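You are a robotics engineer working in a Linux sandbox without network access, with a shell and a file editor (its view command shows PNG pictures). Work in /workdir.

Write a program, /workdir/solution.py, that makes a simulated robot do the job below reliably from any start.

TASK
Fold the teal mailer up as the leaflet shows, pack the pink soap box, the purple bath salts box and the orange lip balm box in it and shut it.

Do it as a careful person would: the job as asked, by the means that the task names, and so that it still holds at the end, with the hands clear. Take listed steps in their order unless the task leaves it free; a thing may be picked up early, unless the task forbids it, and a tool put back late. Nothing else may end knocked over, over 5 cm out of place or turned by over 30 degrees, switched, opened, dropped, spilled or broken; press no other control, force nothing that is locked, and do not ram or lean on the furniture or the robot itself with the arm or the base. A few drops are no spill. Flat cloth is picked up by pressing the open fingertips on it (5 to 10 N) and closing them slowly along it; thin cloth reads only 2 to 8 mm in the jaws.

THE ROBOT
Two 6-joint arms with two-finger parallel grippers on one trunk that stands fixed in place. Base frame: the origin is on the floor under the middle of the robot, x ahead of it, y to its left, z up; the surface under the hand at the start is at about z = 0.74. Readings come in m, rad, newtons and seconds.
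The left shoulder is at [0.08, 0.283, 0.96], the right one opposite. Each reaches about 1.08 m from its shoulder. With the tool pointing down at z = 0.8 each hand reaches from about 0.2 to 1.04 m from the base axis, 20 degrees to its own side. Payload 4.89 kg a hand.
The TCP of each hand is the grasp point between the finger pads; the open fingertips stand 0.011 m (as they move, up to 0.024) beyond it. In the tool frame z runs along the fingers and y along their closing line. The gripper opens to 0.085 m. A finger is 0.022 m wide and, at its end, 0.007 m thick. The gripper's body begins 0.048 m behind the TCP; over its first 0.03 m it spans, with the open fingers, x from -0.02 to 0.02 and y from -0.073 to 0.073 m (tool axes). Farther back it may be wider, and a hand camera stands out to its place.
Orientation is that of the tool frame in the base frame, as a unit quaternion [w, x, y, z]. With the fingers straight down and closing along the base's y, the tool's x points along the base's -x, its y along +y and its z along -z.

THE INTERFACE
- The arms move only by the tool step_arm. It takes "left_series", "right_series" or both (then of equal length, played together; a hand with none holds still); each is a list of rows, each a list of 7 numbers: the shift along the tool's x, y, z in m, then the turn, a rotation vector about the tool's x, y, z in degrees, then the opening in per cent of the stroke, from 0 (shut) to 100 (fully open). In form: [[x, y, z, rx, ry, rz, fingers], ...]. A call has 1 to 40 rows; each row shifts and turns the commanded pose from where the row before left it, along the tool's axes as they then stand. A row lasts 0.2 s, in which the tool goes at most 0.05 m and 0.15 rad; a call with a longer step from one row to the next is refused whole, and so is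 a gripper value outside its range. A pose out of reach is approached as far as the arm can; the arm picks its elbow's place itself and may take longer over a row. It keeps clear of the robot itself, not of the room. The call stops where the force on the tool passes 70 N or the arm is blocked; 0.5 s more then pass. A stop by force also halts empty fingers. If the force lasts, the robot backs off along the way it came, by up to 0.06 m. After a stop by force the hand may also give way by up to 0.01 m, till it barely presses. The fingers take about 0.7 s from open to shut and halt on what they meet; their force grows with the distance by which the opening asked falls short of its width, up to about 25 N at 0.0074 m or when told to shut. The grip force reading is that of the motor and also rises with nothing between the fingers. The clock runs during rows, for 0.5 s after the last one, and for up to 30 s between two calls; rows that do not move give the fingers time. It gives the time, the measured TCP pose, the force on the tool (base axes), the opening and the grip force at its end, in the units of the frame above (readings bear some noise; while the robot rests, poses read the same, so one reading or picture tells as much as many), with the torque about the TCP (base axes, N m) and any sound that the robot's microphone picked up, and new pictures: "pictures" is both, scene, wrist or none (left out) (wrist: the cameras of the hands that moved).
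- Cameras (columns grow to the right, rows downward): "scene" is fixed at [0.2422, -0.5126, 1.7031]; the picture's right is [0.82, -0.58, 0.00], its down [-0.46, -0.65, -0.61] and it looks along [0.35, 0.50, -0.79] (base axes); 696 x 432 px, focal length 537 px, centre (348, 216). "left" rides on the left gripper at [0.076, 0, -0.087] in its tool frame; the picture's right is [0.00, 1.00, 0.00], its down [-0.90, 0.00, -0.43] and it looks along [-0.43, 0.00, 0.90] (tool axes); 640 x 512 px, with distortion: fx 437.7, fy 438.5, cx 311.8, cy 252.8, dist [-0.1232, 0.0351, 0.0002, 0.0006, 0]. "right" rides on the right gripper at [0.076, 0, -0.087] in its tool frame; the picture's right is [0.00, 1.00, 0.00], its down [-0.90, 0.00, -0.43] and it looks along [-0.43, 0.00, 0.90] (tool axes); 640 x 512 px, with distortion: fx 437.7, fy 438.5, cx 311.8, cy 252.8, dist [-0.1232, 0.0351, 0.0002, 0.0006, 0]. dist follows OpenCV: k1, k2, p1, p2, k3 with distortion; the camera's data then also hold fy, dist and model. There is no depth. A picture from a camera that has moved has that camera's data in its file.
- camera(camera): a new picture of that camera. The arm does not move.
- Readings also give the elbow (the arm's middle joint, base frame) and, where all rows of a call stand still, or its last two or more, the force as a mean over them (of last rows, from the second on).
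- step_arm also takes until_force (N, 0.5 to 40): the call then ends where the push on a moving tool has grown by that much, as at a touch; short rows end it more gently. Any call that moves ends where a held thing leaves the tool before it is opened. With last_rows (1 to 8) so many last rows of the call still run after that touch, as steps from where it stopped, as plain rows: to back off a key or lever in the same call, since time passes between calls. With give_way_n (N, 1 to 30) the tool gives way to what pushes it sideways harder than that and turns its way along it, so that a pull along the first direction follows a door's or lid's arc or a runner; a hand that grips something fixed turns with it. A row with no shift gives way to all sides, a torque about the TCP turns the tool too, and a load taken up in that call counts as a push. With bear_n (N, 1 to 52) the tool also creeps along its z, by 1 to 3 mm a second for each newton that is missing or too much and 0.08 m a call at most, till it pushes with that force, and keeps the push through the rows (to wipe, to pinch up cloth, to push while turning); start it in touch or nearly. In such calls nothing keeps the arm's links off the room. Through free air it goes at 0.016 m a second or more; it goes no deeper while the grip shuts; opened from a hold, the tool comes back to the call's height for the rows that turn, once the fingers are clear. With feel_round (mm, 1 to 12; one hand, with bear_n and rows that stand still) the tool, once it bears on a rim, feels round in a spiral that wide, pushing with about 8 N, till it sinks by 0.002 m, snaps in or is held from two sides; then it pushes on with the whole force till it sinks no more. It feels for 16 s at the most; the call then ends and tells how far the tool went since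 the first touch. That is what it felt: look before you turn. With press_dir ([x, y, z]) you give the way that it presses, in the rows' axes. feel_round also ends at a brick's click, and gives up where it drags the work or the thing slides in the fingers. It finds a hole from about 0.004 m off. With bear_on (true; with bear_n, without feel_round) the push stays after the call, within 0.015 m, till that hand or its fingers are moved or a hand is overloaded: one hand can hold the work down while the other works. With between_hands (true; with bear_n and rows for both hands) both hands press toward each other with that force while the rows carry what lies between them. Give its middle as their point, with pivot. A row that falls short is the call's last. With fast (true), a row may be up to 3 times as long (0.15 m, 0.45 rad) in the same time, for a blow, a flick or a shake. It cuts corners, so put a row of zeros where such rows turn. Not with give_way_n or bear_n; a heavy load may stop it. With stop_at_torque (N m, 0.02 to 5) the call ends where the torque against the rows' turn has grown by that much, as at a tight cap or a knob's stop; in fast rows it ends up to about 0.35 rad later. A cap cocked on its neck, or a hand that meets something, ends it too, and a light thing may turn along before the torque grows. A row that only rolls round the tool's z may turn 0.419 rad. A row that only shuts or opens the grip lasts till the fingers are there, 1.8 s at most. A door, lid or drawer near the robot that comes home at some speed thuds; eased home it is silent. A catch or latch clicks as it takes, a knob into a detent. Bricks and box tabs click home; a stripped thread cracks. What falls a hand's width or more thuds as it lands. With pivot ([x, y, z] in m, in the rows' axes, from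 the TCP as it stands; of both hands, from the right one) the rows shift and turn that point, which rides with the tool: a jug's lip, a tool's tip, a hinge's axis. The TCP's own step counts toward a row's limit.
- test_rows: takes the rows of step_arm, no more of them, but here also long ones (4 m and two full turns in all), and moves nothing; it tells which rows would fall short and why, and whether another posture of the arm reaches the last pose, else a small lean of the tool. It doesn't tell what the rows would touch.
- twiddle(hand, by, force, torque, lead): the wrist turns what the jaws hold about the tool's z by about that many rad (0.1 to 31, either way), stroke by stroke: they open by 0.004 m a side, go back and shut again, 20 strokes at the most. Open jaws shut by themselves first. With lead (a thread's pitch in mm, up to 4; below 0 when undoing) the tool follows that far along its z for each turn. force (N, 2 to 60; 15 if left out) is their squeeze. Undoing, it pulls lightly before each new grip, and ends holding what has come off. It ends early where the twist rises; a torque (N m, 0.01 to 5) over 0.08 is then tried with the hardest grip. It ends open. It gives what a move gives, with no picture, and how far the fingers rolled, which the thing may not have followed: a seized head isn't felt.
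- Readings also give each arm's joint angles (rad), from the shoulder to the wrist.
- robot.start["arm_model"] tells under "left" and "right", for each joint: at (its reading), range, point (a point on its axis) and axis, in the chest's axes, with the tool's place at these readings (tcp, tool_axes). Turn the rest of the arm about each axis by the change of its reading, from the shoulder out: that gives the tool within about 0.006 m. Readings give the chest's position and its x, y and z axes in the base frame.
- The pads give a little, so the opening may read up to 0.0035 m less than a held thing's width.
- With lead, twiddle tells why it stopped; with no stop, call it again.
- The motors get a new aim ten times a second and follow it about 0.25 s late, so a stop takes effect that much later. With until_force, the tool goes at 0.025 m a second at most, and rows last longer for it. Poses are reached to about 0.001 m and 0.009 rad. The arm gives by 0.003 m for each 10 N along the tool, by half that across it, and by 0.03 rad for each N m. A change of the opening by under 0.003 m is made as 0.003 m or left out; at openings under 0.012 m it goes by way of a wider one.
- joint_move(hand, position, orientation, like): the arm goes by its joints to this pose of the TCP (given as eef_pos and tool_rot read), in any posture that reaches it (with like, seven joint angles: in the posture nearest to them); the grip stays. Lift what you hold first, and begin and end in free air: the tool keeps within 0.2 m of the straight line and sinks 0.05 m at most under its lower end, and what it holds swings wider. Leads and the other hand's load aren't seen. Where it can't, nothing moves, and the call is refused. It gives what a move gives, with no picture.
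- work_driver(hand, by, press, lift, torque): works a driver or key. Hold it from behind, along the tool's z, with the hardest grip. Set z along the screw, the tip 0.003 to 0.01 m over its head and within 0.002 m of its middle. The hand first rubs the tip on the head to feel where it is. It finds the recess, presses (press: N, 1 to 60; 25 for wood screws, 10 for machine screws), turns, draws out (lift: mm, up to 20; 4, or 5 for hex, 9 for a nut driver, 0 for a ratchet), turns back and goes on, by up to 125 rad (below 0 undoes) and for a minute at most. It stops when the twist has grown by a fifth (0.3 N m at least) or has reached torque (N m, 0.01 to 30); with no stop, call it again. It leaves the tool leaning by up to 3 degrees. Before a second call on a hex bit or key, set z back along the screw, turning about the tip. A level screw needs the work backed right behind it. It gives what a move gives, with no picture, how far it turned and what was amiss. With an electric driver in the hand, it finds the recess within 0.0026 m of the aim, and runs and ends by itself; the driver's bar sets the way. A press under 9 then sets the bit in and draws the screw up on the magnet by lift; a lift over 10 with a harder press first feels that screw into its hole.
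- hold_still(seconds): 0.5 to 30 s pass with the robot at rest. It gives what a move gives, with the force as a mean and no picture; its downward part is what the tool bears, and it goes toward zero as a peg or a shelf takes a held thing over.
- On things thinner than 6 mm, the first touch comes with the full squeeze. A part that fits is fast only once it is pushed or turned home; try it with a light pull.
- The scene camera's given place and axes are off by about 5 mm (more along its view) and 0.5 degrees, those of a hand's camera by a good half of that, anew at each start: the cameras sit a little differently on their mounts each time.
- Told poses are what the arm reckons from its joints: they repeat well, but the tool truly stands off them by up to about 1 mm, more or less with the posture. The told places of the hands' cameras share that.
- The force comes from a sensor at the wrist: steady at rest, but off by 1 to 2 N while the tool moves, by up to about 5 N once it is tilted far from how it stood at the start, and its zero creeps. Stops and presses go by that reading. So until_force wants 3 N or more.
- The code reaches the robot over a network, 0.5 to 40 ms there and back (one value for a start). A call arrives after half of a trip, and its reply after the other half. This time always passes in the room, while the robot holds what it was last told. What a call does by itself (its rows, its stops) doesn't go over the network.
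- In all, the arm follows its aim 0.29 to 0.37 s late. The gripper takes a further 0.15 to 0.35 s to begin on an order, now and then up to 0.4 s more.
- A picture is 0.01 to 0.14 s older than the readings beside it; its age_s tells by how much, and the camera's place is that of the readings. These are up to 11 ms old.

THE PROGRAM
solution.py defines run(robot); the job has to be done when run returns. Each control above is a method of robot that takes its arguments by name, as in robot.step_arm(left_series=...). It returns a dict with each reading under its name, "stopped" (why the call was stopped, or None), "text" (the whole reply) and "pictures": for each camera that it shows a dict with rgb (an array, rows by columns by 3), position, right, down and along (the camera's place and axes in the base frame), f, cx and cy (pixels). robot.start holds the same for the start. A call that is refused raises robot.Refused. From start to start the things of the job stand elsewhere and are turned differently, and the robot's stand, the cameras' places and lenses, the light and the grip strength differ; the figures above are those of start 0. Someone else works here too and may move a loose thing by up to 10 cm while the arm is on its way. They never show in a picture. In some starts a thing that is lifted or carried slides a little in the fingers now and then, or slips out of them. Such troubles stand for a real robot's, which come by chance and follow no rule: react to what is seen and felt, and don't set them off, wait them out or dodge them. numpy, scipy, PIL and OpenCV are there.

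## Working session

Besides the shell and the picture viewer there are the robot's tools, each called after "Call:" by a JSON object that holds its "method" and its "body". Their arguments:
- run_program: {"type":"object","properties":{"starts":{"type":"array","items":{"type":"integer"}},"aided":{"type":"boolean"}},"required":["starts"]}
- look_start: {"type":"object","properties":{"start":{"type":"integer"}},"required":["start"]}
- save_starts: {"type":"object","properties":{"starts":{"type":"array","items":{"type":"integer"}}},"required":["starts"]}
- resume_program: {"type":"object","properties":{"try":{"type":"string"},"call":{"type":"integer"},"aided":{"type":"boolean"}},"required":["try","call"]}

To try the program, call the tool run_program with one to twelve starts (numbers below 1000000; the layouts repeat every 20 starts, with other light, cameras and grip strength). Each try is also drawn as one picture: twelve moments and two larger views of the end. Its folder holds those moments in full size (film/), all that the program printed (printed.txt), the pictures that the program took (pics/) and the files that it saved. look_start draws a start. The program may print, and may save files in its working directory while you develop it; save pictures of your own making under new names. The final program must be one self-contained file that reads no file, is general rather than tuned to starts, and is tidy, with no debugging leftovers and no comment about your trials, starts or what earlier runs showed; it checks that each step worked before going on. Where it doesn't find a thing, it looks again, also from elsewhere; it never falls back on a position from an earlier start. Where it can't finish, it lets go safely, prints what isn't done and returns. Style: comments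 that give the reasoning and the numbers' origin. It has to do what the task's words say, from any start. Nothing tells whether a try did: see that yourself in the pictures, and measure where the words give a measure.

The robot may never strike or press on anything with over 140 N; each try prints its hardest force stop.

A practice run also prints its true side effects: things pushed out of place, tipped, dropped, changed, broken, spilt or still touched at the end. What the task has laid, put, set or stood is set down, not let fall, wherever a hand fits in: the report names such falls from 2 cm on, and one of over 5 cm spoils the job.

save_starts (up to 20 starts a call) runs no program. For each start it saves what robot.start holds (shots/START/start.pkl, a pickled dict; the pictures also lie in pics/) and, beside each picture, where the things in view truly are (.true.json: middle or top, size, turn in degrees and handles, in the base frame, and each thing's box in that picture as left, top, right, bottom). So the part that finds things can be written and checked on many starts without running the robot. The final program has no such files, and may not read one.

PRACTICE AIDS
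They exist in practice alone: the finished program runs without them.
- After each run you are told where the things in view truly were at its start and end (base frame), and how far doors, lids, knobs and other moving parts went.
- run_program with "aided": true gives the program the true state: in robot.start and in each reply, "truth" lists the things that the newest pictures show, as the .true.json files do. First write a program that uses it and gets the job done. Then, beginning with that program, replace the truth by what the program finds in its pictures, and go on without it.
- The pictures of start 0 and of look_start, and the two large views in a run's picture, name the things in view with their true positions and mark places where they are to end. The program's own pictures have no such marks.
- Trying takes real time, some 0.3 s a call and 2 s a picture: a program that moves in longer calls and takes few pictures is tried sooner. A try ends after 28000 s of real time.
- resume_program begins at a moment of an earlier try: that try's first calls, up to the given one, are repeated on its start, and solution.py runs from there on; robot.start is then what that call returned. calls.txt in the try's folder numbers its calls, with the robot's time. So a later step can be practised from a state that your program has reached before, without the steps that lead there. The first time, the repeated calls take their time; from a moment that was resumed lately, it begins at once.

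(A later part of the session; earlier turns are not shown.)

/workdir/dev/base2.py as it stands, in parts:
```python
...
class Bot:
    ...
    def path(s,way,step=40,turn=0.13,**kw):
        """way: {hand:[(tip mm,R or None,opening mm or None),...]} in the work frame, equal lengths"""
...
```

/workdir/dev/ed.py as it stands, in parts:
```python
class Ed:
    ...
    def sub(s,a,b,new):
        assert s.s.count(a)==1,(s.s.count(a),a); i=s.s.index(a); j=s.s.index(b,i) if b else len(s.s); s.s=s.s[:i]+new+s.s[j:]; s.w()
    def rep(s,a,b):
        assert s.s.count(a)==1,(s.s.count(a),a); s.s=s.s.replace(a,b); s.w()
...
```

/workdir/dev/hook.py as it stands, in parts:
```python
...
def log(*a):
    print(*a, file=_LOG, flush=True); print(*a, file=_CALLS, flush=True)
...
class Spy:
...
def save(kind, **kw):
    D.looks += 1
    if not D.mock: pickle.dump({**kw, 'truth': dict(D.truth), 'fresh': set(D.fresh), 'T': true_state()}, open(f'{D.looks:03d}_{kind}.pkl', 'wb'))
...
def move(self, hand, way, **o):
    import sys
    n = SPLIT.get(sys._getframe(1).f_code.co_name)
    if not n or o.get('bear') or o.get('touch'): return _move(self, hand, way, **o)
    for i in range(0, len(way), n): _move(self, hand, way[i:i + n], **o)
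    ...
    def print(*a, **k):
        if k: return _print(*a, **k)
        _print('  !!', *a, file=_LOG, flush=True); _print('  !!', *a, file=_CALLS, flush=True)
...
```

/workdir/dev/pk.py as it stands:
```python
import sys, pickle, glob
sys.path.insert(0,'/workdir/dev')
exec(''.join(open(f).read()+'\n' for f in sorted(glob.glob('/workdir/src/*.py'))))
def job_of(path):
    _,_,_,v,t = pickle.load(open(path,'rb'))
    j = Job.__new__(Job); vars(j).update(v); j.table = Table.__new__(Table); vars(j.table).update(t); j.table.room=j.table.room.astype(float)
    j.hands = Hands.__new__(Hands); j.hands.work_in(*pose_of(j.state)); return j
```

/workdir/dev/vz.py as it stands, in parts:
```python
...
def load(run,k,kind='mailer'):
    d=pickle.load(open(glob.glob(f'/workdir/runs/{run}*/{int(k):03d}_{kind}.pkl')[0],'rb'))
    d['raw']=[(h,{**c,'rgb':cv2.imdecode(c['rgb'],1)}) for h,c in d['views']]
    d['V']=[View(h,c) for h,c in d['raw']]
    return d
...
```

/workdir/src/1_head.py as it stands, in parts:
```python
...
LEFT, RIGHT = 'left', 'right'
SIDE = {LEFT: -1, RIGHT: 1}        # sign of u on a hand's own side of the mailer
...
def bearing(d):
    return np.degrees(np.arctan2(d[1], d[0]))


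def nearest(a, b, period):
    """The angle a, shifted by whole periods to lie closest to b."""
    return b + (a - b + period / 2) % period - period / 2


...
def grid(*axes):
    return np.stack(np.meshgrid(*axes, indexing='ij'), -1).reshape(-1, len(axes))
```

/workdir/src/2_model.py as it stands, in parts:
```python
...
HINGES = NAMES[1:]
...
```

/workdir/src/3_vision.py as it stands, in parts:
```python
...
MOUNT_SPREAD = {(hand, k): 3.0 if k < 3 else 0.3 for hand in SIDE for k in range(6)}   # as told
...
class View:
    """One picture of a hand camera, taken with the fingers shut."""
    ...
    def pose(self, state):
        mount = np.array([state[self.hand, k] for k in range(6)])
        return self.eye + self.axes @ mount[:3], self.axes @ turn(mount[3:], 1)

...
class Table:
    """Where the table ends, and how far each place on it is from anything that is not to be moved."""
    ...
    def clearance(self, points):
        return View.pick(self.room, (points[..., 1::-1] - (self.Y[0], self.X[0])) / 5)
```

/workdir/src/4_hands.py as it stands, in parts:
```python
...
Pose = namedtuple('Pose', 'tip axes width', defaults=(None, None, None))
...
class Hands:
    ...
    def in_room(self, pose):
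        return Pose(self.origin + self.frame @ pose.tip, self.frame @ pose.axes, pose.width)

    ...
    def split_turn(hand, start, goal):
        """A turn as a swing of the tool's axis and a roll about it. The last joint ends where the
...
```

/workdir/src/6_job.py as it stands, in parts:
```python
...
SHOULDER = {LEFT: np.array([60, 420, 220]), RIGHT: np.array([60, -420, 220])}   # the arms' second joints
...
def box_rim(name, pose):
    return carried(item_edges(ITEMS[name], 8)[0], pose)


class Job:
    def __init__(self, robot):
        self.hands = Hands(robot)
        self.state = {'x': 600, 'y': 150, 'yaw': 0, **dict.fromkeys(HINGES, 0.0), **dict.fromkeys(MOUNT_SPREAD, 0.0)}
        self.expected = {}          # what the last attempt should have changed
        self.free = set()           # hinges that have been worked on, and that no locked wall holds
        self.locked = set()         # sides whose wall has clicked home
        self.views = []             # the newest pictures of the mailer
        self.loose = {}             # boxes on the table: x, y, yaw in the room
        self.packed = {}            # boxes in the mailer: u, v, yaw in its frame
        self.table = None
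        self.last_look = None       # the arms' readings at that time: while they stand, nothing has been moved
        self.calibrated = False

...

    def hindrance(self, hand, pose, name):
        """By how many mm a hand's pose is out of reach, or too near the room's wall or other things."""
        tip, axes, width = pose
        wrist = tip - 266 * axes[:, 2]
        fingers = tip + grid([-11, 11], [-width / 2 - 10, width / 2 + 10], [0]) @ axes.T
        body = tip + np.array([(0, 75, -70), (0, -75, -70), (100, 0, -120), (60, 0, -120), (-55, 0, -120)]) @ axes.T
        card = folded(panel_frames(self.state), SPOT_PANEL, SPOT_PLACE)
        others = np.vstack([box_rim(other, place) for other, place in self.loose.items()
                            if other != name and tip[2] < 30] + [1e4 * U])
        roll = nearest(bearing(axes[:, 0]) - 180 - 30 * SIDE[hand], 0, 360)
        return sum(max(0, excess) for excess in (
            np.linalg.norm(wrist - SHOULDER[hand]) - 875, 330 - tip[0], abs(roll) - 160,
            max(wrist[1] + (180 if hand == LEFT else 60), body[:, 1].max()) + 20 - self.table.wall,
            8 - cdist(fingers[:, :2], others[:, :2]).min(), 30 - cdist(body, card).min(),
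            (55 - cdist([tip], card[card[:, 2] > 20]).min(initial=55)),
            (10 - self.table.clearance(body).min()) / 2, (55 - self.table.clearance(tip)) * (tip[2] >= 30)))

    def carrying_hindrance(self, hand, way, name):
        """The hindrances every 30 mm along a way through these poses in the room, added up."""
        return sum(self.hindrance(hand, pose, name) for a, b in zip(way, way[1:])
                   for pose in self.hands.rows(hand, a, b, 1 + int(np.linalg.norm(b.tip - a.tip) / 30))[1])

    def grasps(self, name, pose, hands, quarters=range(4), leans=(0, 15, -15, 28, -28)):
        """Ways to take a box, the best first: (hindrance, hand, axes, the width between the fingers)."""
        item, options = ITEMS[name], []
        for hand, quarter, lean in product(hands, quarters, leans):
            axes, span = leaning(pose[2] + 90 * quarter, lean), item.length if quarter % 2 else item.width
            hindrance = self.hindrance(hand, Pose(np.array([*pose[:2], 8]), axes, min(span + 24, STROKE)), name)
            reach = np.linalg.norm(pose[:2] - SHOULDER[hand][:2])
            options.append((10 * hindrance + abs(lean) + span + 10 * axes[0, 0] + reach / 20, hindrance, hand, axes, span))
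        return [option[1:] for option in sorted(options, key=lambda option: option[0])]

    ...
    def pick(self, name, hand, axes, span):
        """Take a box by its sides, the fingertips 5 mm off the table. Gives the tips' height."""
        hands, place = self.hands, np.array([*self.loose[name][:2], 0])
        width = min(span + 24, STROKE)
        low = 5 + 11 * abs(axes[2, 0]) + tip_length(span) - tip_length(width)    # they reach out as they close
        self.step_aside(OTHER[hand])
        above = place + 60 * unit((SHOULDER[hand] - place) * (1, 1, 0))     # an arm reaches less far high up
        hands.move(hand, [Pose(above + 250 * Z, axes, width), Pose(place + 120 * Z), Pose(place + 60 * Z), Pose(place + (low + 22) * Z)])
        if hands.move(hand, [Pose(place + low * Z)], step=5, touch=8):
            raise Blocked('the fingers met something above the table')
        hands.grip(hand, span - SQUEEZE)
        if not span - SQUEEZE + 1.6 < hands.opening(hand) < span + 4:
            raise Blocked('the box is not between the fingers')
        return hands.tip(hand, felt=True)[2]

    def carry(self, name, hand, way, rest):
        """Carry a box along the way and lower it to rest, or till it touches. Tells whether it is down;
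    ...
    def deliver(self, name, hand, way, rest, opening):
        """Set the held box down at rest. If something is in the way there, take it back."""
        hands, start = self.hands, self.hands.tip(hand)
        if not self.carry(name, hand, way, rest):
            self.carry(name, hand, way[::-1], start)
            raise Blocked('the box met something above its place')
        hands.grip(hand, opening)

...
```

```bash
cd /workdir; cat > /tmp/t.py <<'EOF'
exec(open('/workdir/dev/pk.py').read())
ims=[]
for s in (22,23,24,26,30,33,34,35,36,37,38,39):
    f=sorted(glob.glob(f'/workdir/runs/069_start{s}/*_job.pkl'))[0]
    j=job_of(f); r=j.table.room
    im=np.uint8(np.clip(np.where(r>0,120+r,0),0,255))[::-1,::-1]; im=cv2.cvtColor(np.ascontiguousarray(im),cv2.COLOR_GRAY2BGR)
    cv2.putText(im,str(s),(3,15),0,0.5,(0,0,255),1); ims.append(im)
cv2.imwrite('/tmp/a.png',np.vstack([np.hstack(ims[i:i+4]) for i in (0,4,8)]))
EOF
python3 /tmp/t.py; grep -n "wood" src/3_vision.py | head; sed -n '/^class View/,/def project/p' src/3_vision.py
```

```text
33:        # Ratios of the colours hold in light and shade: the card reads 0.4 to 0.8, wood about -0.3.
50:        like_wood = (np.abs(self.tint[..., 0]) < 0.09) & (np.abs(self.tint[..., 1]) < 0.13)
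51:        self.wood = self.lit & like_wood
52:        self.other = np.float32(self.clear & ~like_wood & (tealness < 0.25))     # neither table nor mailer
322:        wood = np.any([view.pick(view.wood, view.project(cells, state)) for view in views], 0)
323:        wood = cv2.morphologyEx(np.uint8(wood).reshape(shape), cv2.MORPH_OPEN, np.ones((5, 5)))
329:        labels = cv2.connectedComponents(wood | covered)[1]
331:        wood = free & (wood > 0)
333:        self.front = np.percentile(self.X[wood.argmax(0)[wood.any(0)]], 30)
334:        self.wall = np.percentile(self.Y[::-1][wood[:, ::-1].argmax(1)[wood.any(1)]], 70)
class View:
    """One picture of a hand camera, taken with the fingers shut."""

    def __init__(self, hand, picture):
        self.hand = hand
        self.eye = np.asarray(picture['position']) * 1000 - TABLE * Z
        self.axes = np.column_stack([picture[k] for k in ('right', 'down', 'along')])
        self.focal = np.array([picture['f'], picture.get('fy', picture['f'])])
        self.centre = np.array([picture['cx'], picture['cy']])
        self.dist = picture.get('dist', np.zeros(5))
        rgb = cv2.GaussianBlur(picture['rgb'].astype(np.float32), (0, 0), 0.8)
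        red, green, blue = np.moveaxis(rgb, -1, 0)
        self.log = np.log(rgb + 8)
        self.tint = self.log[..., [0, 2]] - self.log[..., [1]]

        # The own gripper covers the picture below this line (in focal lengths from the centre).
        rows, columns = np.indices(red.shape)
        self.clear = (rows - self.centre[1]) / self.focal[1] < np.interp(
            np.abs(columns - self.centre[0]) / self.focal[0], [0.1, 0.17, 0.32, 0.8], [0.05, 0.26, 0.26, 0.57])
        self.clear[:2] = self.clear[:, :2] = self.clear[:, -2:] = False

        # Ratios of the colours hold in light and shade: the card reads 0.4 to 0.8, wood about -0.3.
        tealness = np.clip((np.minimum(green, blue) - red) / (np.maximum(green, blue) + 6), -0.3, 0.4)
        teal = (tealness > 0.25) & (np.abs(self.tint[..., 1] + 0.05) < 0.22) & self.clear
        self.card = np.dstack([tealness, self.log[..., 1]])
        # Dull or dark places may be the other hand, and say nothing about what lies behind it.
        dull = (np.ptp(rgb, axis=-1) < 0.15 * rgb.max(-1) + 5) | (rgb.max(-1) < 50)
        self.vote = np.where(teal, 1, np.where(dull | ~self.clear, 0, -1)).astype(np.float32)
        self.coarse_vote = self.vote[::2, ::2].copy()

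        # The table is the warmest large thing in view. Taking tint and brightness against it
        # removes the colour cast and the exposure.
        warmth = (red - blue) * self.clear
        table = warmth >= 0.75 * np.percentile(warmth, 97)
        self.tint -= np.median(self.tint[table], 0)
        self.lit = self.clear & (self.log[..., 0] > np.median(self.log[table][:, 0]) - 0.55)
        # The holes in the fluting of a cut edge are dark and not teal.
        self.holes = cv2.dilate(np.uint8(self.clear & ~self.lit & (tealness < 0.1)), np.ones((5, 5)))
        like_wood = (np.abs(self.tint[..., 0]) < 0.09) & (np.abs(self.tint[..., 1]) < 0.13)
        self.wood = self.lit & like_wood
        self.other = np.float32(self.clear & ~like_wood & (tealness < 0.25))     # neither table nor mailer

    def pose(self, state):
        mount = np.array([state[self.hand, k] for k in range(6)])
        return self.eye + self.axes @ mount[:3], self.axes @ turn(mount[3:], 1)

    def project(self, points, state):
```

View /tmp/a.png

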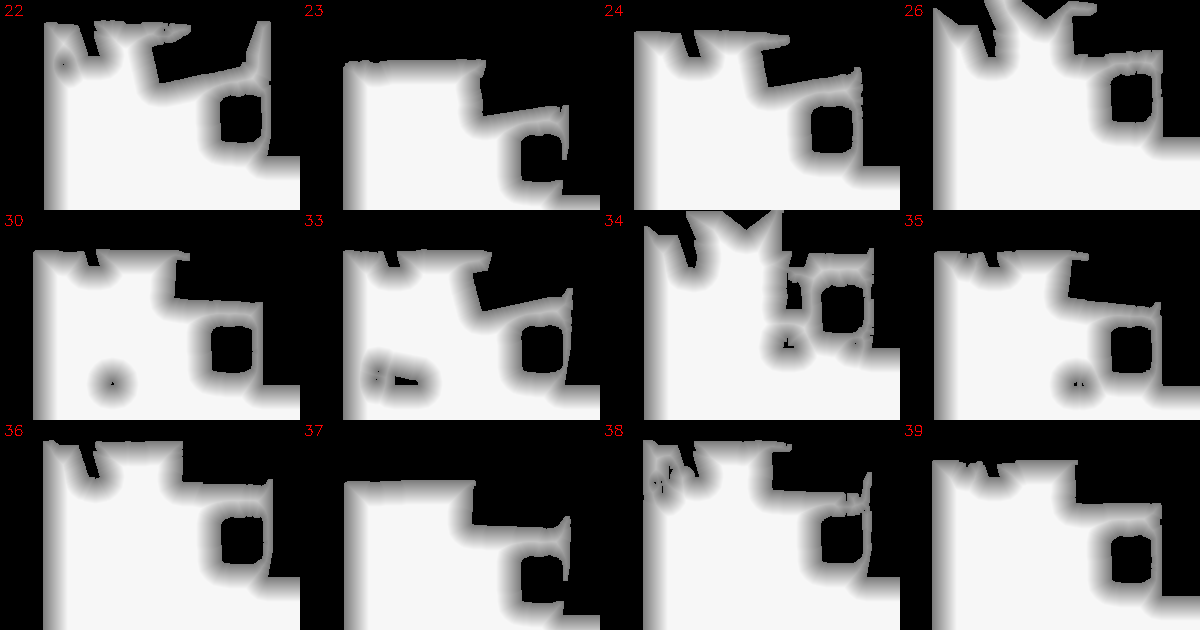

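```bash
cd /workdir; cat > /tmp/t.py <<'EOF'
exec(open('/workdir/dev/pk.py').read())
import json
from PIL import Image
def view(path):
    d=json.load(open(path[:-4]+'.json')); d['rgb']=np.array(Image.open(path).convert('RGB')); 
    return View('left' if 'left' in path else 'right', d), d['rgb']
rows=[]
for s,names in ((34,('003_right','006_right','010_right')),(33,('002_left','005_left','003_right'))):
    a=[];b=[]
    for n in names:
        v,rgb=view(f'/workdir/runs/069_start{s}/pics/{n}.png')
        a.append(rgb[::2,::2]); o=rgb.copy(); o[~v.lit&v.clear]=(0,0,255); o[v.lit&~v.wood]=(255,0,0); b.append(o[::2,::2])
    rows.append(np.hstack(a+b[:1])); rows.append(np.hstack(b+b[:1]))
Image.fromarray(np.vstack(rows)[:,:960]).save('/tmp/a.png')
EOF
python3 /tmp/t.py
```

```text
(no output)
```

View /tmp/a.png

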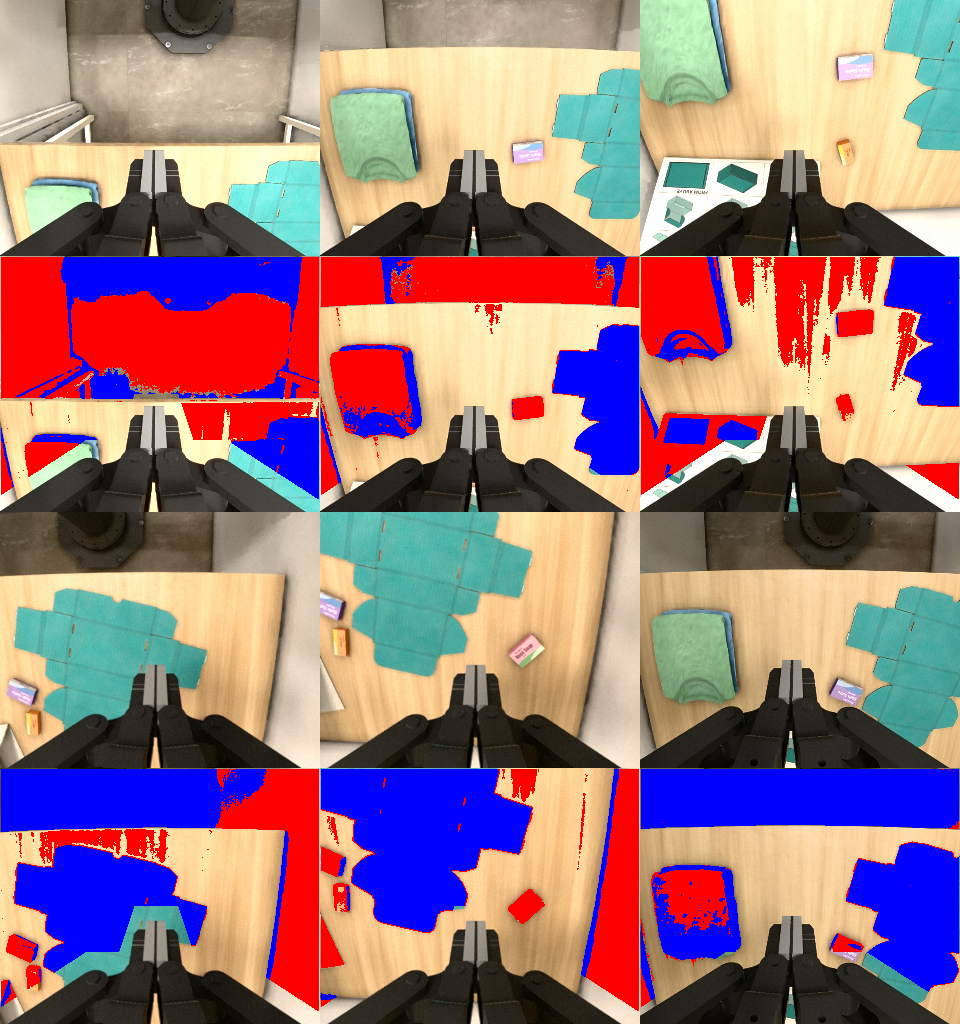

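```bash
cd /workdir; cat > dev/tb.py <<'EOF'
exec(open('/workdir/dev/pk.py').read())
import json, os, re as _re
from PIL import Image
def view(path):
    d=json.load(open(path[:-4]+'.json')); d['rgb']=np.array(Image.open(path).convert('RGB')); 
    return View('left' if 'left' in path else 'right', d), d['rgb']
def surveys():
    out={}
    for d in sorted(glob.glob('/workdir/runs/0*_start*')):
        s=int(d.split('start')[1]); ps=sorted(p for p in glob.glob(d+'/pics/*.png') if '/000_' not in p and 'scene' not in p)[:6]
        js=sorted(glob.glob(d+'/*_job.pkl'))
        if len(ps)==6 and os.path.exists(d+'/001_mailer.pkl') and os.path.exists(d+'/004_item.pkl') and 'span 600' in open(d+'/log.txt').read(600) and int(os.path.basename(ps[-1])[:3])<=10: out[s]=(d,ps)
    return out
def first(d):
    t=open(d+'/log.txt').read(900)
    m=_re.findall(r'\((-?[\d.]+) (-?[\d.]+) (-?[\d.]+)\) err',t)[:4]; m=np.array(m,float)
    st={'x':m[0,0],'y':m[0,1],'yaw':m[0,2],**dict.fromkeys(HINGES,0.0),**dict.fromkeys(MOUNT_SPREAD,0.0)}
    return st,list(m[1:])
EOF
cat > /tmp/t.py <<'EOF'
exec(open('/workdir/dev/tb.py').read())
S=surveys(); print(sorted(S))
ims=[]
for s,(d,ps) in sorted(S.items()):
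    im=np.zeros((160,160,3),np.uint8)
    for p in ps:
        v,rgb=view(p); m=v.lit[::4,::4]; t=v.tint[::4,::4][m]; c=rgb[::4,::4][m]
        H=np.histogram2d(t[:,1],t[:,0],bins=160,range=[[-.4,.6],[-.6,.4]])[0]
        i=np.clip(((t[:,1]+.4)*160).astype(int),0,159); j=np.clip(((t[:,0]+.6)*160).astype(int),0,159); k=H[i,j]>=3
        im[i[k],j[k]]=c[k][:,::-1]
    cv2.rectangle(im,(int(.51*160),int(.27*160)),(int(.69*160),int(.53*160)),(0,0,255),1); cv2.putText(im,str(s),(3,12),0,0.4,(0,0,255),1); ims.append(im)
while len(ims)%8: ims.append(ims[0]*0)
cv2.imwrite('/tmp/a.png',np.vstack([np.hstack(ims[i:i+8]) for i in range(0,len(ims),8)]))
EOF
python3 /tmp/t.py
```

```text
[0, 1, 2, 3, 4, 5, 6, 7, 8, 9, 10, 11, 12, 13, 19, 22, 23, 24, 26, 30, 33, 34, 35, 36, 37, 38, 39]
```

View /tmp/a.png

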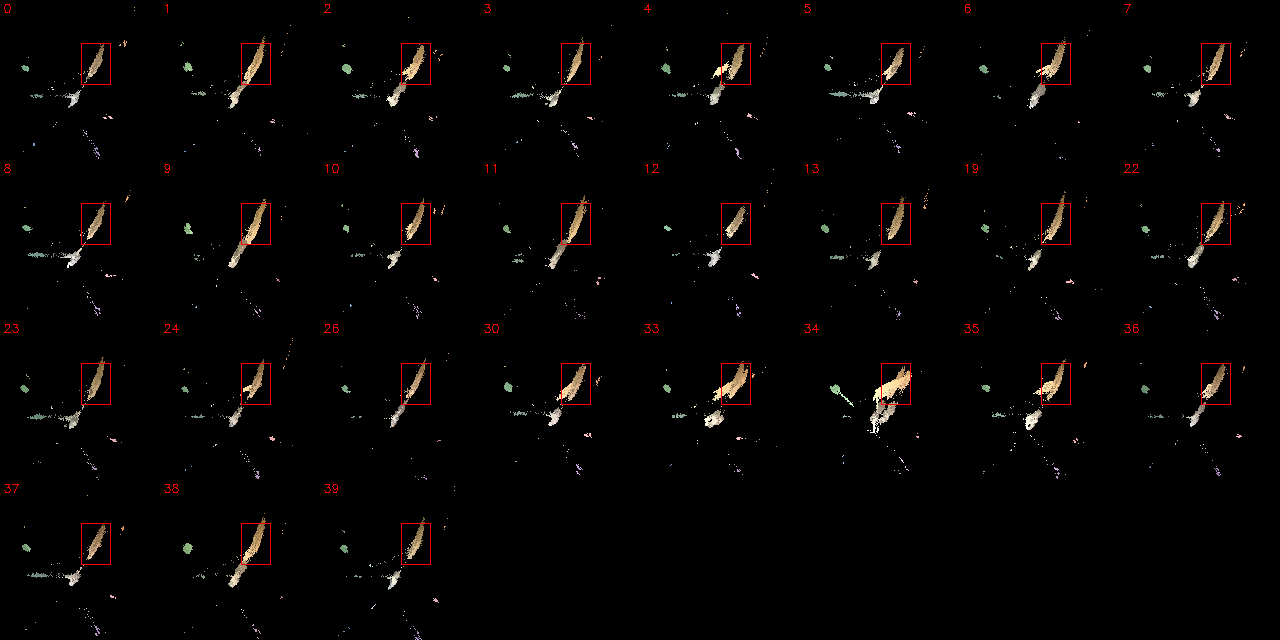

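```bash
cd /workdir; python3 - <<'EOF'
exec(open('dev/ed.py').read())
e=Ed(3)
e.rep("""        like_wood = (np.abs(self.tint[..., 0]) < 0.09) & (np.abs(self.tint[..., 1]) < 0.13)
""","""        redness = self.tint[..., 0]
        redness = np.where(red > 242, np.clip(0, redness, redness + 0.13), redness)      # glare cuts the red off
        like_wood = (np.abs(redness) < 0.09) & (np.abs(self.tint[..., 1]) < 0.13)
""")
EOF
cat dev/ed.py; cat > /tmp/t.py <<'EOF'
exec(open('/workdir/dev/tb.py').read())
S=surveys(); ims=[]
for s,(d,ps) in sorted(S.items()):
    st,boxes=first(d); t=Table([view(p)[0] for p in ps],st,boxes); r=t.room
    im=np.uint8(np.clip(np.where(r>0,120+r,0),0,255))[::-1,::-1]; im=cv2.cvtColor(np.ascontiguousarray(im),cv2.COLOR_GRAY2BGR)
    im=cv2.resize(im,(200,140)); cv2.putText(im,f'{s} {t.front:.0f} {t.wall:.0f}',(30,130),0,0.45,(0,0,255),1); ims.append(im)
while len(ims)%6: ims.append(ims[0]*0)
cv2.imwrite('/tmp/a.png',np.vstack([np.hstack(ims[i:i+6]) for i in range(0,len(ims),6)]))
EOF
python3 /tmp/t.py; cat dev/it.py | head -30
```

```text
class Ed:
    def __init__(s,n): import glob; s.p=glob.glob(f'/workdir/src/{n}_*.py')[0] if isinstance(n,int) else n; s.s=open(s.p).read()
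    def sub(s,a,b,new):
        assert s.s.count(a)==1,(s.s.count(a),a); i=s.s.index(a); j=s.s.index(b,i) if b else len(s.s); s.s=s.s[:i]+new+s.s[j:]; s.w()
    def rep(s,a,b):
        assert s.s.count(a)==1,(s.s.count(a),a); s.s=s.s.replace(a,b); s.w()
    def w(s): open(s.p,'w').write(s.s)
"""offline find_item test on all saved item looks"""
exec(open('/workdir/dev/vz.py').read())
import os
rows=[]; imgs=[]
for f in sorted(glob.glob('/workdir/runs/0*/*_item.pkl')):
    run,k=f.split('/')[-2],int(f.split('/')[-1][:3])
    if len(sys.argv)>1 and run<sys.argv[1]: continue
    d=pickle.load(open(f,'rb')); name=d['name']; t=d['truth'].get(name)
    if not t or name not in d['fresh'] or (d['span']==600 and not os.environ.get('ALL')): continue
    true=np.array([t['centre'][0]*1000,t['centre'][1]*1000,t['yaw']])
    if np.abs(true[:2]-d['around']).max()>d['span']: continue
    d=load(run,k,'item'); t0=time.time(); got=find_item(ITEMS[name],d['V'],d['state'],d['around'],d['span'])
    if got is None: print(run,k,name[:6],d['span'],'NONE'); e=np.array([99,99,0])
    else:
        true[2]=nearest(true[2],got[2],180); e=got-true; rows.append((d['span'],np.hypot(*e[:2]),abs(e[2])))
    if np.hypot(*e[:2])>float(os.environ.get('TOL',4)) or abs(e[2])>3:
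        print(run,k,name[:6],d['span'],e,'tilt',t.get('tilt'),f'{time.time()-t0:.1f}s')
        v=d['V'][0]; img=d['raw'][0][1]['rgb'].copy(); c=v.project(np.array([*true[:2],10]),d['state'])
        img=cv2.warpAffine(img,np.float32([[3,0,160-3*c[0]],[0,3,160-3*c[1]]]),(320,320))
        if got is not None:
            for p in v.project(box_rim(name,got),d['state']): cv2.circle(img,tuple(np.int32((p-c)*3+160)),1,(0,255,0),-1)
        imgs.append(img)
R=np.array(rows)
for s in np.unique(R[:,0]): r=R[R[:,0]==s]; print(s,len(r),'median',np.median(r[:,1:],0),'max',r[:,1:].max(0))
if imgs: sheet(imgs[:8],4)
```

View /tmp/a.png

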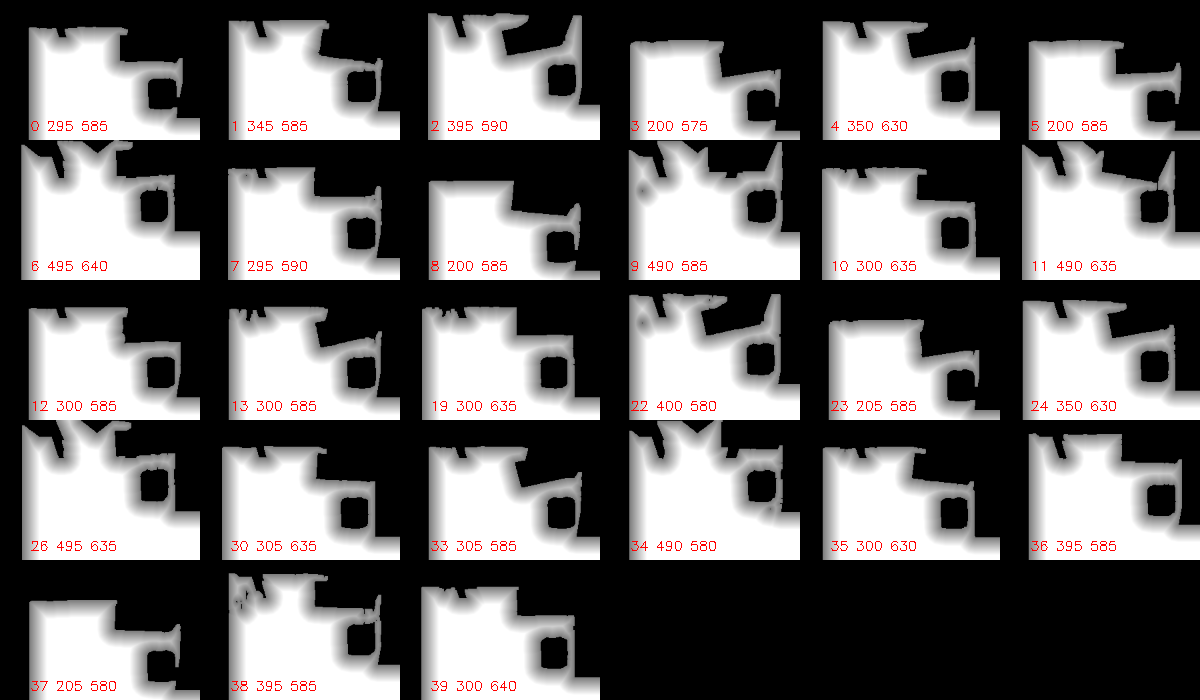

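```bash
cd /workdir; python3 - <<'EOF'
exec(open('dev/ed.py').read())
e=Ed(3)
e.rep("""(np.abs(self.tint[..., 1]) < 0.13)
""","""(np.abs(self.tint[..., 1] + 0.02) < 0.15)
""")
EOF
cat dev/vz.py | head -8; dev/mk >/dev/null; time ALL=1 python3 dev/it.py 069 2>&1 | tail -30
```

```text
import glob,pickle,time,sys
exec('\n'.join(open(f).read() for f in sorted(glob.glob('/workdir/src/*.py'))))
np.set_printoptions(precision=1,suppress=True,linewidth=200)
SHORT = {n: {'front wall': 'F', 'back wall': 'B', 'lid': 'lid', 'flap': 'flap'}.get(n) or n[0].upper() + {'outer wall': 'o', 'wall top': 't', 'inner wall': 'i', 'back ear': 'Be', 'front ear': 'Fe', 'wing': 'w'}[n.split(' ', 1)[1]] for n in HINGES}
TNAME = {n: 'teal mailer ' + n.replace('flap', 'tuck flap').replace(' wing', ' lid wing') for n in HINGES}
def load(run,k,kind='mailer'):
    d=pickle.load(open(glob.glob(f'/workdir/runs/{run}*/{int(k):03d}_{kind}.pkl')[0],'rb'))
    d['raw']=[(h,{**c,'rgb':cv2.imdecode(c['rgb'],1)}) for h,c in d['views']]
069_start23 9 orange 130 [ 5.6  0.8 -0.1] tilt 0 0.3s
069_start23 10 orange 130 [ 4.7  0.6 -0.2] tilt 0 0.3s
069_start24 40 pink s 130 [-11.8  -0.6  -0.1] tilt 0 0.3s
069_start26 2 purple 600 [ 2.2  5.2 -1.2] tilt 0 1.9s
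069_start26 5 purple 130 [ 4.1  1.5 -0.8] tilt 0 0.3s
069_start33 2 purple 600 [ 4.8  3.8 -0.5] tilt 0 2.0s
069_start33 3 orange 600 [ 4.2  3.1 -0.2] tilt 0 1.8s
069_start33 4 pink s 600 [ 4.   2.  -0.3] tilt 0 2.0s
069_start33 5 purple 130 [ 3.7  2.  -0.5] tilt 0 0.3s
069_start33 7 orange 130 NONE
069_start33 7 orange 130 [99 99  0] tilt 0 0.0s
069_start33 8 orange 600 [ 3.9  4.  -0.7] tilt 0 1.8s
069_start34 4 pink s 600 [-0.9 -4.4  0.5] tilt 0 1.7s
069_start34 43 purple 130 NONE
069_start34 43 purple 130 [99 99  0] tilt 0 0.0s
069_start34 45 purple 130 NONE
069_start34 45 purple 130 [99 99  0] tilt 0 0.0s
069_start34 47 purple 130 NONE
069_start34 47 purple 130 [99 99  0] tilt 0 0.0s
069_start35 2 purple 600 [-3.2  2.5 -0.3] tilt 0 1.6s
069_start35 3 orange 600 [ 3.9  7.6 -0.2] tilt 0 1.4s
069_start36 2 purple 600 [-4.2 -1.  -0.5] tilt 0 1.6s
069_start36 3 orange 600 [-5.  -0.2  0.7] tilt 0 1.4s
069_start38 4 pink s 600 [-0.8 16.9  0.7] tilt 0 2.2s
069_start38 5 purple 130 [ 3.3  3.5 -0.3] tilt 0 0.4s
069_start38 29 orange 130 [-1.3 -0.8  4.6] tilt 0 0.3s
069_start38 32 orange 130 [-7.6 -0.2 -0.4] tilt 0 0.3s
90.0 31 median [1.3 0.4] max [2.9 1.7]
130.0 74 median [1.2 0.3] max [11.8  4.6]
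600.0 40 median [3.  0.4] max [17.   1.8]
real	2m24.216s
user	2m27.713s
sys	0m0.980s
```

```bash
cd /workdir; for s in 23 24 26 30 33 35 36 37 38 39; do echo "--- $s: $(tail -1 runs/069_start$s/log.txt)"; grep -n '!!\|LOST' runs/069_start$s/log.txt | cut -c1-170; grep '^==' runs/069_start$s/log.txt | sed 's/ \[.*//; s/== //' | sort | uniq -c | awk '$1>1' | tr '\n' ';' | tr -s ' '; echo; grep press_home runs/069_start$s/log.txt | cut -c1-170; done
```

```text
--- 23: end [385] 867s
13:  !! bring the mailer into reach: the box is not between the fingers
78:  !! The mailer is folded, packed and shut.
 3 bring the mailer into reach; 2 fold the back wall up;
    [240] 545s press_home: R(89.0 10.6 12.6) F(4.0 -2.1 49.9) w9.6 | M(-1 1 0) F=88 Rt=88 Ri=92 heard: click, click
    [275] 628s press_home: L(-89.6 11.6 24.2) F(-5.1 -2.6 32.0) w9.6 | M(-1 0 0) Lt=81 Li=99 heard: click, click
--- 24: end [424] 953s
70:  !! pack the pink soap box: stopped in row 7 (left hand): the held thing left the tool; the commanded pose is now the measured one
88:  !! The mailer is folded, packed and shut.
 5 bring the mailer into reach; 2 fold the back wall up; 2 pack the pink soap box;
    [264] 605s press_home: R(89.1 11.5 13.4) F(4.9 -0.1 50.4) w9.7 | M(-1 3 0) F=88 Rt=86 Ri=95 heard: click, click
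    [300] 692s press_home: L(-89.2 12.5 13.7) F(-2.0 -3.9 50.4) w9.7 | M(1 2 -1) F=89 Lt=87 Li=93 heard: click, click
--- 26: end [370] 841s
71:  !! The mailer is folded, packed and shut.
 3 bring the mailer into reach; 2 fold the back wall up;
    [225] 509s press_home: R(90.2 12.2 12.1) F(5.6 -2.7 50.0) w9.6 | M(1 5 -0) F=88 Rt=90 Ri=91 heard: click, click
    [260] 593s press_home: L(-89.7 11.8 25.1) F(-2.7 -2.9 32.4) w9.6 | M(1 0 0) Lt=82 Li=98 heard: click, click
--- 30: end [385] 898s
76:  !! The mailer is folded, packed and shut.
 3 bring the mailer into reach; 2 fold the back wall up;
    [240] 558s press_home: R(88.3 10.2 11.2) F(5.0 -6.4 57.3) w9.7 | M(-2 2 0) Rt=94 Ri=87 heard: click, click
    [276] 647s press_home: L(-88.7 10.7 12.4) F(-3.0 -1.0 49.8) w9.7 | M(1 2 -0) F=89 Lt=88 Li=93 heard: click, click
--- 33: end [396] 906s
79:  !! The mailer is folded, packed and shut.
 2 bring the mailer into reach; 2 fold the back wall up; 2 pack the pink soap box;
    [236] 542s press_home: R(89.3 10.7 12.4) F(5.4 -1.4 50.5) w9.7 | M(-0 0 0) Rt=87 Ri=94 heard: click, click
    [270] 626s press_home: L(-90.1 11.6 25.1) F(-5.2 -3.6 32.2) w9.7 | M(1 1 -0) F=89 Lt=83 Li=97 heard: click, click
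--- 35: end [388] 832s
77:  !! The mailer is folded, packed and shut.
 3 bring the mailer into reach; 2 fold the back wall up; 2 pack the orange lip balm box;
    [226] 485s press_home: R(89.5 10.4 12.0) F(6.2 -5.3 50.1) w9.6 | M(-1 -1 0) Rt=88 Ri=93 heard: click, click
    [261] 567s press_home: L(-89.5 12.0 21.0) F(-3.0 -0.4 21.7) w9.6 | M(0 -0 0) Lt=81 Li=99 heard: click, click
--- 36: end [386] 875s
77:  !! The mailer is folded, packed and shut.
 3 bring the mailer into reach; 2 fold the back wall up; 2 pack the pink soap box;
    [226] 513s press_home: R(90.0 11.3 12.4) F(5.1 -3.9 49.5) w9.5 | M(-0 1 1) Rt=86 Ri=95 heard: click, click
    [261] 599s press_home: L(-89.4 11.4 12.2) F(-4.3 -0.6 49.3) w9.5 | M(0 -0 -1) Lt=91 Li=89 heard: click, click
--- 37: end [424] 936s
60:  !! pack the orange lip balm box: stopped in row 7 (right hand): the held thing left the tool; the commanded pose is now the measured one
91:  !! The mailer is folded, packed and shut.
 4 bring the mailer into reach; 2 fold the back wall up; 3 pack the orange lip balm box; 2 pack the pink soap box;
    [224] 516s press_home: R(89.1 10.7 11.8) F(3.7 -0.9 50.4) w9.6 | M(-1 5 -1) F=88 Rt=91 Ri=89 heard: click, click
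    [259] 598s press_home: L(-89.0 10.4 13.1) F(1.9 -0.4 27.3) w9.1 | M(1 -0 -0) Lt=82 Li=99 heard: click, click
--- 38: end [404] 921s
55:  !! pack the orange lip balm box: stopped in row 9 (right hand): the held thing left the tool; the commanded pose is now the measured one
85:  !! The mailer is folded, packed and shut.
 3 bring the mailer into reach; 2 fold the back wall up; 2 pack the orange lip balm box; 2 pack the pink soap box;
    [225] 526s press_home: R(88.8 10.3 11.2) F(3.7 -1.2 49.9) w9.6 | M(-1 1 1) Rt=92 Ri=89 heard: click, click
    [260] 613s press_home: L(-89.4 11.7 15.3) F(-2.2 -4.5 19.5) w9.6 | M(0 1 0) Lt=82 Li=98 heard: click, click
--- 39: end [358] 823s
69:  !! The mailer is folded, packed and shut.
 2 bring the mailer into reach; 2 fold the back wall up;
    [214] 489s press_home: R(88.9 11.3 14.2) F(9.1 -7.7 48.7) w9.6 | M(-1 5 -0) Rt=82 Ri=99 heard: click, click
    [249] 573s press_home: L(-89.5 10.6 26.1) F(-2.8 -4.9 35.4) w9.6 | M(0 0 0) Lt=82 Li=98 heard: click, click
```

```bash
cd /workdir; grep -n "item 40" -B3 -A3 runs/069_start24/log.txt | cut -c1-200; grep -n "item 32" -B4 -A3 runs/069_start38/log.txt | cut -c1-200;  grep -n "item 7 " -B2 -A3 runs/069_start33/log.txt | cut -c1-200; sed -n 8,16p runs/069_start23/log.txt | cut -c1-200; cat dev/mockall; sed -n 1,200p dev/mock.py | cut -c1-220 | head -120; grep -n "def outline_samples" src/2_model.py; grep -n "^Step\|^SHOULDER\|^CLEAR\|^SQUEEZE" src/*.py
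```

```text
70-  !! pack the pink soap box: stopped in row 7 (left hand): the held thing left the tool; the commanded pose is now the measured one
71-  look 38 (resume 348) 1.1s (492.6 68.8 269.0) err(0.6 0.8 0.0) flap=16
72-== pack the pink soap box [350] 789s
73:  item 40 pink span 130: (655.7 393.9 8.4) err(-8.3 -0.1 -0.6)
74-  item 41 pink span 130: (664.5 395.3 8.7) err(0.5 1.3 -0.3)
75-  pick pink left span 46 cam -171 lean -12 at (664.5 395.3 8.7)
76-    held w46.0 f19.1
54-    held w29.7 f7.8
55-  !! pack the orange lip balm box: stopped in row 9 (right hand): the held thing left the tool; the commanded pose is now the measured one
56-  look 30 (resume 294) 1.1s (538.2 40.1 -82.7) err(0.2 1.1 0.3)
57-== pack the orange lip balm box [296] 688s
58:  item 32 orange span 130: (662.7 -205.2 154.4) err(-6.3 2.8 -0.6)
59-  item 33 orange span 130: (668.5 -207.7 154.8) err(-0.5 0.3 -0.2)
60-  pick orange right span 30 cam 155 lean -12 at (668.5 -207.7 154.8)
61-    held w29.7 f8.4
9-    held w46.0 f6.9
10-  look 6 (resume 21) 0.5s (477.8 181.3 -103.3) err(3.8 -1.7 -0.1)
11:  item 7 orange span 130: none
12-  item 8 orange span 600: (679.9 -24.0 170.3) err(3.9 4.0 -0.7)
13-  pick orange right span 30 cam 170 lean 0 at (679.9 -24.0 170.3)
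14-    held w29.6 f6.7
  pick purple right span 46 cam 105 lean 0 at (472.9 -52.8 105.0)
    held w45.6 f11.4
  look 6 (resume 21) 0.6s (338.9 199.0 -105.0) err(-1.1 -2.0 -0.0)
  item 7 orange span 130: (523.0 -156.1 88.7) err(4.0 0.9 -0.3)
  pick orange right span 30 cam -91 lean 0 at (523.0 -156.1 88.7)
  !! bring the mailer into reach: the box is not between the fingers
  look 8 (resume 32) 0.5s (340.5 205.2 -105.1) err(0.5 4.2 -0.1)
== bring the mailer into reach [34] 69s
  item 9 orange span 130: (442.7 -169.2 85.7) err(5.7 0.8 -0.3)
#!/bin/bash
cd /workdir; (python3 dev/mock.py 0 1 2 3 4 5 6 7 8 9 > /tmp/a.txt 2>&1 &  python3 dev/mock.py 10 11 12 13 14 15 16 17 18 19 > /tmp/b.txt 2>&1; wait); cat /tmp/a.txt /tmp/b.txt | python3 -c "
import sys,re
ok=[]
for l in sys.stdin:
    m=re.match(r'(\d+) ok (\d+) (\d+) (\d+) .*?\(([\d.]+)\), (\d+)',l)
    if m:
        ok.append(f'{m[1]}:{m[3]}s/{int(m[4])-float(m[5])*1000:.0f}')
        if len(ok)>1 or True: pend=globals().get('pend',[]); [print(m[1],x) for x in pend]; pend=[]
    elif '!!' in l or 'Error' in l or 'File' in l: print(' ^',l[:130].rstrip())
    else: globals().setdefault('pend',[]).append(l[:120].rstrip())
print(*ok); [print(x) for x in globals().get('pend',[])]"
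"""Kinematic stand-in for the robot: checks row limits, reach and room."""
import sys,os,pickle,json,glob,copy,numpy as np
sys.path.insert(0,'/workdir/dev')
import model as m
from scipy.spatial.transform import Rotation as Rot
class Refused(Exception): pass
class Mock:
    Refused=Refused
    def __init__(s,n):
        s.k=n; s.said=set(); s.start=pickle.load(open(f'/workdir/shots/{n}/start.pkl','rb')); T={}
        for f in glob.glob(f'/workdir/shots/{n}/pics/*.true.json'):
            for t in json.load(open(f))['things']: T[t['name']]=t
        s.start['truth']=list(T.values()); s.r=copy.deepcopy(s.start); s.n=0; s.lim={}; s.tag=''
        s.P={h:(np.array(s.r[h+'_eef_pos']),Rot.from_quat(np.roll(s.r[h+'_tool_rot'],-1)).as_matrix()) for h in('left','right')}
    def say(s,what,*a):
        if (what,s.tag) not in s.said and len(s.said)<4: s.said.add((what,s.tag)); print(' ',what,s.n,s.tag,*a)
    def step_arm(s,**kw):
        s.n+=1; s.r=dict(s.r,stopped=None,text='click'*((kw.get('bear_n') or 0)>50),pictures={}); N=None; Q={h:[(s.r[h+'_joint angles'],*s.P[h],s.r[h+'_width']*1000)] for h in s.P}
        for h in s.P:
            rows=kw.get(h+'_series')
            if rows is None: continue
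            assert 1<=len(rows)<=40 and N in(None,len(rows)); N=len(rows); json.dumps(rows)
            p,R=s.P[h]; q=s.r[h+'_joint angles']
            for r in rows:
                assert np.linalg.norm(r[:3])<=.0501 and np.linalg.norm(np.radians(r[3:6]))<=(.419 if r[3]==r[4]==0 else .1501) and 0<=r[6]<=100,r
                p=p+R@r[:3]; R=R@Rot.from_rotvec(r[3:6],degrees=True).as_matrix()
                q,e=m.arm_ik(h,p,R,q)
                if e>2e-3: s.say('REACH',h,p.round(3),round(e,3)); break
                Q[h].append((q,p,R,r[6]*.85))
                C=m.cap_pts(m.arm_caps(h,q)); y=max(a[1]+b for a,b in C)
                if y>s.lim.get('y',(0,))[0]: s.lim['y']=(round(y,3),s.n,s.tag)
                rg=m.AM[h]['range']
                if any(not rg[i][0]<=q[i]<=rg[i][1] for i in(0,1,3,4,5,6)): s.say('RANGE',h,np.round(q,2)); break
            Q[h]=Q[h][1:] or Q[h]; s.P[h]=p,R; s.r.update({h+'_eef_pos':p,h+'_tool_rot':np.roll(Rot.from_matrix(R).as_quat(),1),h+'_width':rows[-1][6]*.00085+(.0027 if len(rows)==1 and round(rows[0][6]*.85) in(43,27,67,6
        for k in range(N):
            qs=[Q[h][min(k,len(Q[h])-1)] for h in s.P]
            if k%2 and k<N-1: continue
            g=m.arms_gap(qs[0][0],qs[1][0])
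            if g<.012: s.say('ARMS','',round(g,3))
            if np.linalg.norm(qs[0][1]-qs[1][1])<.25:
                H=[((p+R[:,2]*.0242)*1000,R,w) for q,p,R,w in qs]; g=min(m.hands_gap(*H),m.hands_gap(*H[::-1]))
                if g<8: s.say('HANDS','',round(g,1))
        s.r['time_s']+=.2*N+.5; return s.r
    def mock_table(s,Table):
        import cv2
        T={t['name']:t for t in s.start['truth']}; n=s.k
        e={3:.2,5:.2,15:.3,4:.35,18:.4,6:.5,9:.5,11:.5,7:.3,8:.2,12:.3,17:.2,19:.3,14:.45,16:.4}.get(n,.3)*1000; wall=650 if n in(6,11,1,12,14,16,2,10) else 590
        class Fake(Table):
            def __init__(t,*a):
                t.front,t.wall=e,wall; X,Y=np.meshgrid(t.X,t.Y,indexing='ij')
                free=(Y<wall)&(X<e+700)&~((X>e+80)&(X<e+330)&(Y<wall-900))&~((X>e+480)&(Y<-130))
                t.room=5*cv2.distanceTransform(np.uint8(free),cv2.DIST_L2,5)
        s.wall=wall; return Fake
    def hold_still(s,seconds): s.r=dict(s.r,time_s=s.r['time_s']+seconds); return s.r
    def camera(s,camera): return dict(pictures={camera:s.start['pictures'][camera]},truth=s.r['truth'],text='')
if __name__=='__main__':
    import runpy; import tempfile; os.chdir(tempfile.mkdtemp())
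    for n in [a for a in sys.argv[1:] if a!='-v']:
        r=Mock(int(n)); runpy.run_path('/workdir/solution.py')['run'](r); print(n,'ok',r.n,round(r.r['time_s']),r.wall,r.lim); [print(l,end='') for l in open('log.txt') if '-v' in sys.argv or '!!' in l and 'is folded' no
56:def outline_samples(spacing=5):
src/6_job.py:3:Step = namedtuple('Step', 'name done attempt tries', defaults=[5])
src/6_job.py:4:CLEAR = 265                        # fingertips at this height pass over the upright lid and flap
src/6_job.py:5:SHOULDER = {LEFT: np.array([60, 420, 220]), RIGHT: np.array([60, -420, 220])}   # the arms' second joints
src/6_job.py:9:SQUEEZE = 3                        # asked under a box's width: about 10 N, which a light carton bears
```

```bash
cd /workdir; python3 - <<'EOF'
exec(open('dev/ed.py').read())
e=Ed(6)
e.sub("    def hindrance(self","    def grasps(", '''    def hindrance(self, hand, pose, name):
        """By how many mm a hand's pose is out of reach, or too near the room's wall or other things."""
        tip, axes, width = pose
        wrist = tip - 266 * axes[:, 2]
        fingers = tip + grid([-11, 11], [-width / 2 - 10, width / 2 + 10], [0]) @ axes.T
        body = tip + HAND_OUTLINE @ axes.T
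        # The hand comes from above, so card that stands beside or over a part of it is in its way.
        # The mailer is so light that it is pushed off unfelt: being near it counts threefold.
        card = self.standing_card
        gap = np.hypot(cdist(body[:, :2], card[:, :2]), np.maximum(body[:, 2:] - card[:, 2], 0)).min(initial=99)
        others = np.vstack([box_rim(other, place) for other, place in self.loose.items()
                            if other != name and tip[2] < 30] + [1e4 * U])
        roll = nearest(bearing(axes[:, 0]) - 180 - 30 * SIDE[hand], 0, 360)
        return sum(max(0, excess) for excess in (
            np.linalg.norm(wrist - SHOULDER[hand]) - 875, 330 - tip[0], abs(roll) - 160,
            max(wrist[1] + (180 if hand == LEFT else 60), body[:, 1].max()) + 20 - self.table.wall,
            8 - cdist(fingers[:, :2], others[:, :2]).min(),
            3 * (25 - gap), 3 * (55 - cdist([tip], card).min(initial=99)),
            (10 - self.table.clearance(body).min()) / 2, (55 - self.table.clearance(tip)) * (tip[2] >= 30)))

    def carrying_hindrance(self, hand, way, name):
        """The hindrances every 30 mm or 20 degrees along a way through these poses in the room, added up."""
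        total = 0
        for a, b in zip(way, way[1:]):
            count = 1 + int(max(np.linalg.norm(b.tip - a.tip) / 30, abs(self.hands.split_turn(hand, a.axes, b.axes)[1]) / 20))
            total += sum(self.hindrance(hand, pose, name) for pose in self.hands.rows(hand, a, b, count)[1])
        return total

''')
e.rep("""            reach = np.linalg.norm(pose[:2] - SHOULDER[hand][:2])
""","""            hindrance += 20 * sum(np.linalg.norm(old.tip[:2] - pose[:2]) < 20 and np.trace(old.axes.T @ axes) > 2.9
                                  for old in self.balked)       # the same place, and within 18 degrees
            reach = np.linalg.norm(pose[:2] - SHOULDER[hand][:2])
""")
e.rep("""        if hands.move(hand, [Pose(place + low * Z)], step=5, touch=8):
""","""        if hands.move(hand, [Pose(place + low * Z)], step=5, touch=8):
            self.balked.append(Pose(place, axes))
""")
e.rep("""            self.carry(name, hand, way[::-1], start)
""","""            self.balked.append(hands.in_room(way[0]))
            self.carry(name, hand, way[::-1], start)
""")
e.rep("""        self.table = None
""","""        self.balked = []            # grasps at a box that met something, and are not to be repeated
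        self.table = None
""")
e.rep("""SQUEEZE = 3 ""","""# The hand's outermost points, from the fingertips along its axes: knuckles, camera, plug, wrist.
HAND_OUTLINE = np.array([(0, 73, -70), (0, -73, -70), (96, 17, -115), (96, -17, -115), (60, 0, -120), (-55, 0, -110),
                         (38, 0, -200), (-38, 0, -200), (0, 38, -200), (0, -38, -200)])
SQUEEZE = 3 """)
EOF
sed -n '/    def look(self)/,/    def look_again/p' src/6_job.py; grep -n "self.state = \|self.state\[.*\] = \|self.state.update" src/6_job.py;  sed -n '/    def bring_to/,/    def drag/p' src/6_job.py
```

```text
    def look(self):
        """Fit the model to pictures from the front left and the front right."""
        if self.hands.reading is self.last_look:
            return
        self.withdraw()
        x, y, _ = pose_of({**self.state, **self.expected})
        middle = np.array([np.clip(x, 430, 660) - 120, np.clip(y, -20, 170), 410])    # where both arms get to
        self.views = self.pictures({hand: ((x + 20, y, 40), middle - 140 * SIDE[hand] * V) for hand in SIDE})
        if not (self.find_mailer(self.views, 130, 45)
                or any(self.find_mailer(self.overview(shift), 340, 180) for shift in (0, 50))):
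            raise GiveUp('lost sight of the mailer')
        self.last_look = self.hands.reading

    def look_again(self, hand):
29:        self.state = {'x': 600, 'y': 150, 'yaw': 0, **dict.fromkeys(HINGES, 0.0), **dict.fromkeys(MOUNT_SPREAD, 0.0)}
148:        self.state = fit_edges(self.state, POSE_SPREAD, views, mailer_outline, (14, 10, 6, 3, 2))
462:            self.state.update(held)
    def bring_to(self, place):
        """Drag the mailer there. While it is flat, first clear the boxes from all the room it will take."""
        if len(self.locked) == 2:
            return self.pull(place)
        if self.state['front wall'] > 30:
            return self.drag(place)
        route = self.route_to(place)
        later = self.work_places() + (0, 0, route[-1][2] + 90)
        blank = np.vstack([EDGE_PLACE[::2], SPOT_PLACE, SCOOP_ROOM])
        taken = cKDTree(np.vstack([self.swept(blank[:-len(SCOOP_ROOM)], route), self.swept(blank, later[:2]),
                                   self.swept(blank[np.abs(blank[:, 1]) < 70], later[1:])]))
        for name in ITEMS:
            if taken.query(box_rim(name, self.loose[name])[:, :2])[0].min() < 20:
                self.set_aside(name, taken)
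                self.look()
        self.drag(next((pose for pose in route[1:] if not self.is_at(pose)), place))

    def drag(self, place):
```

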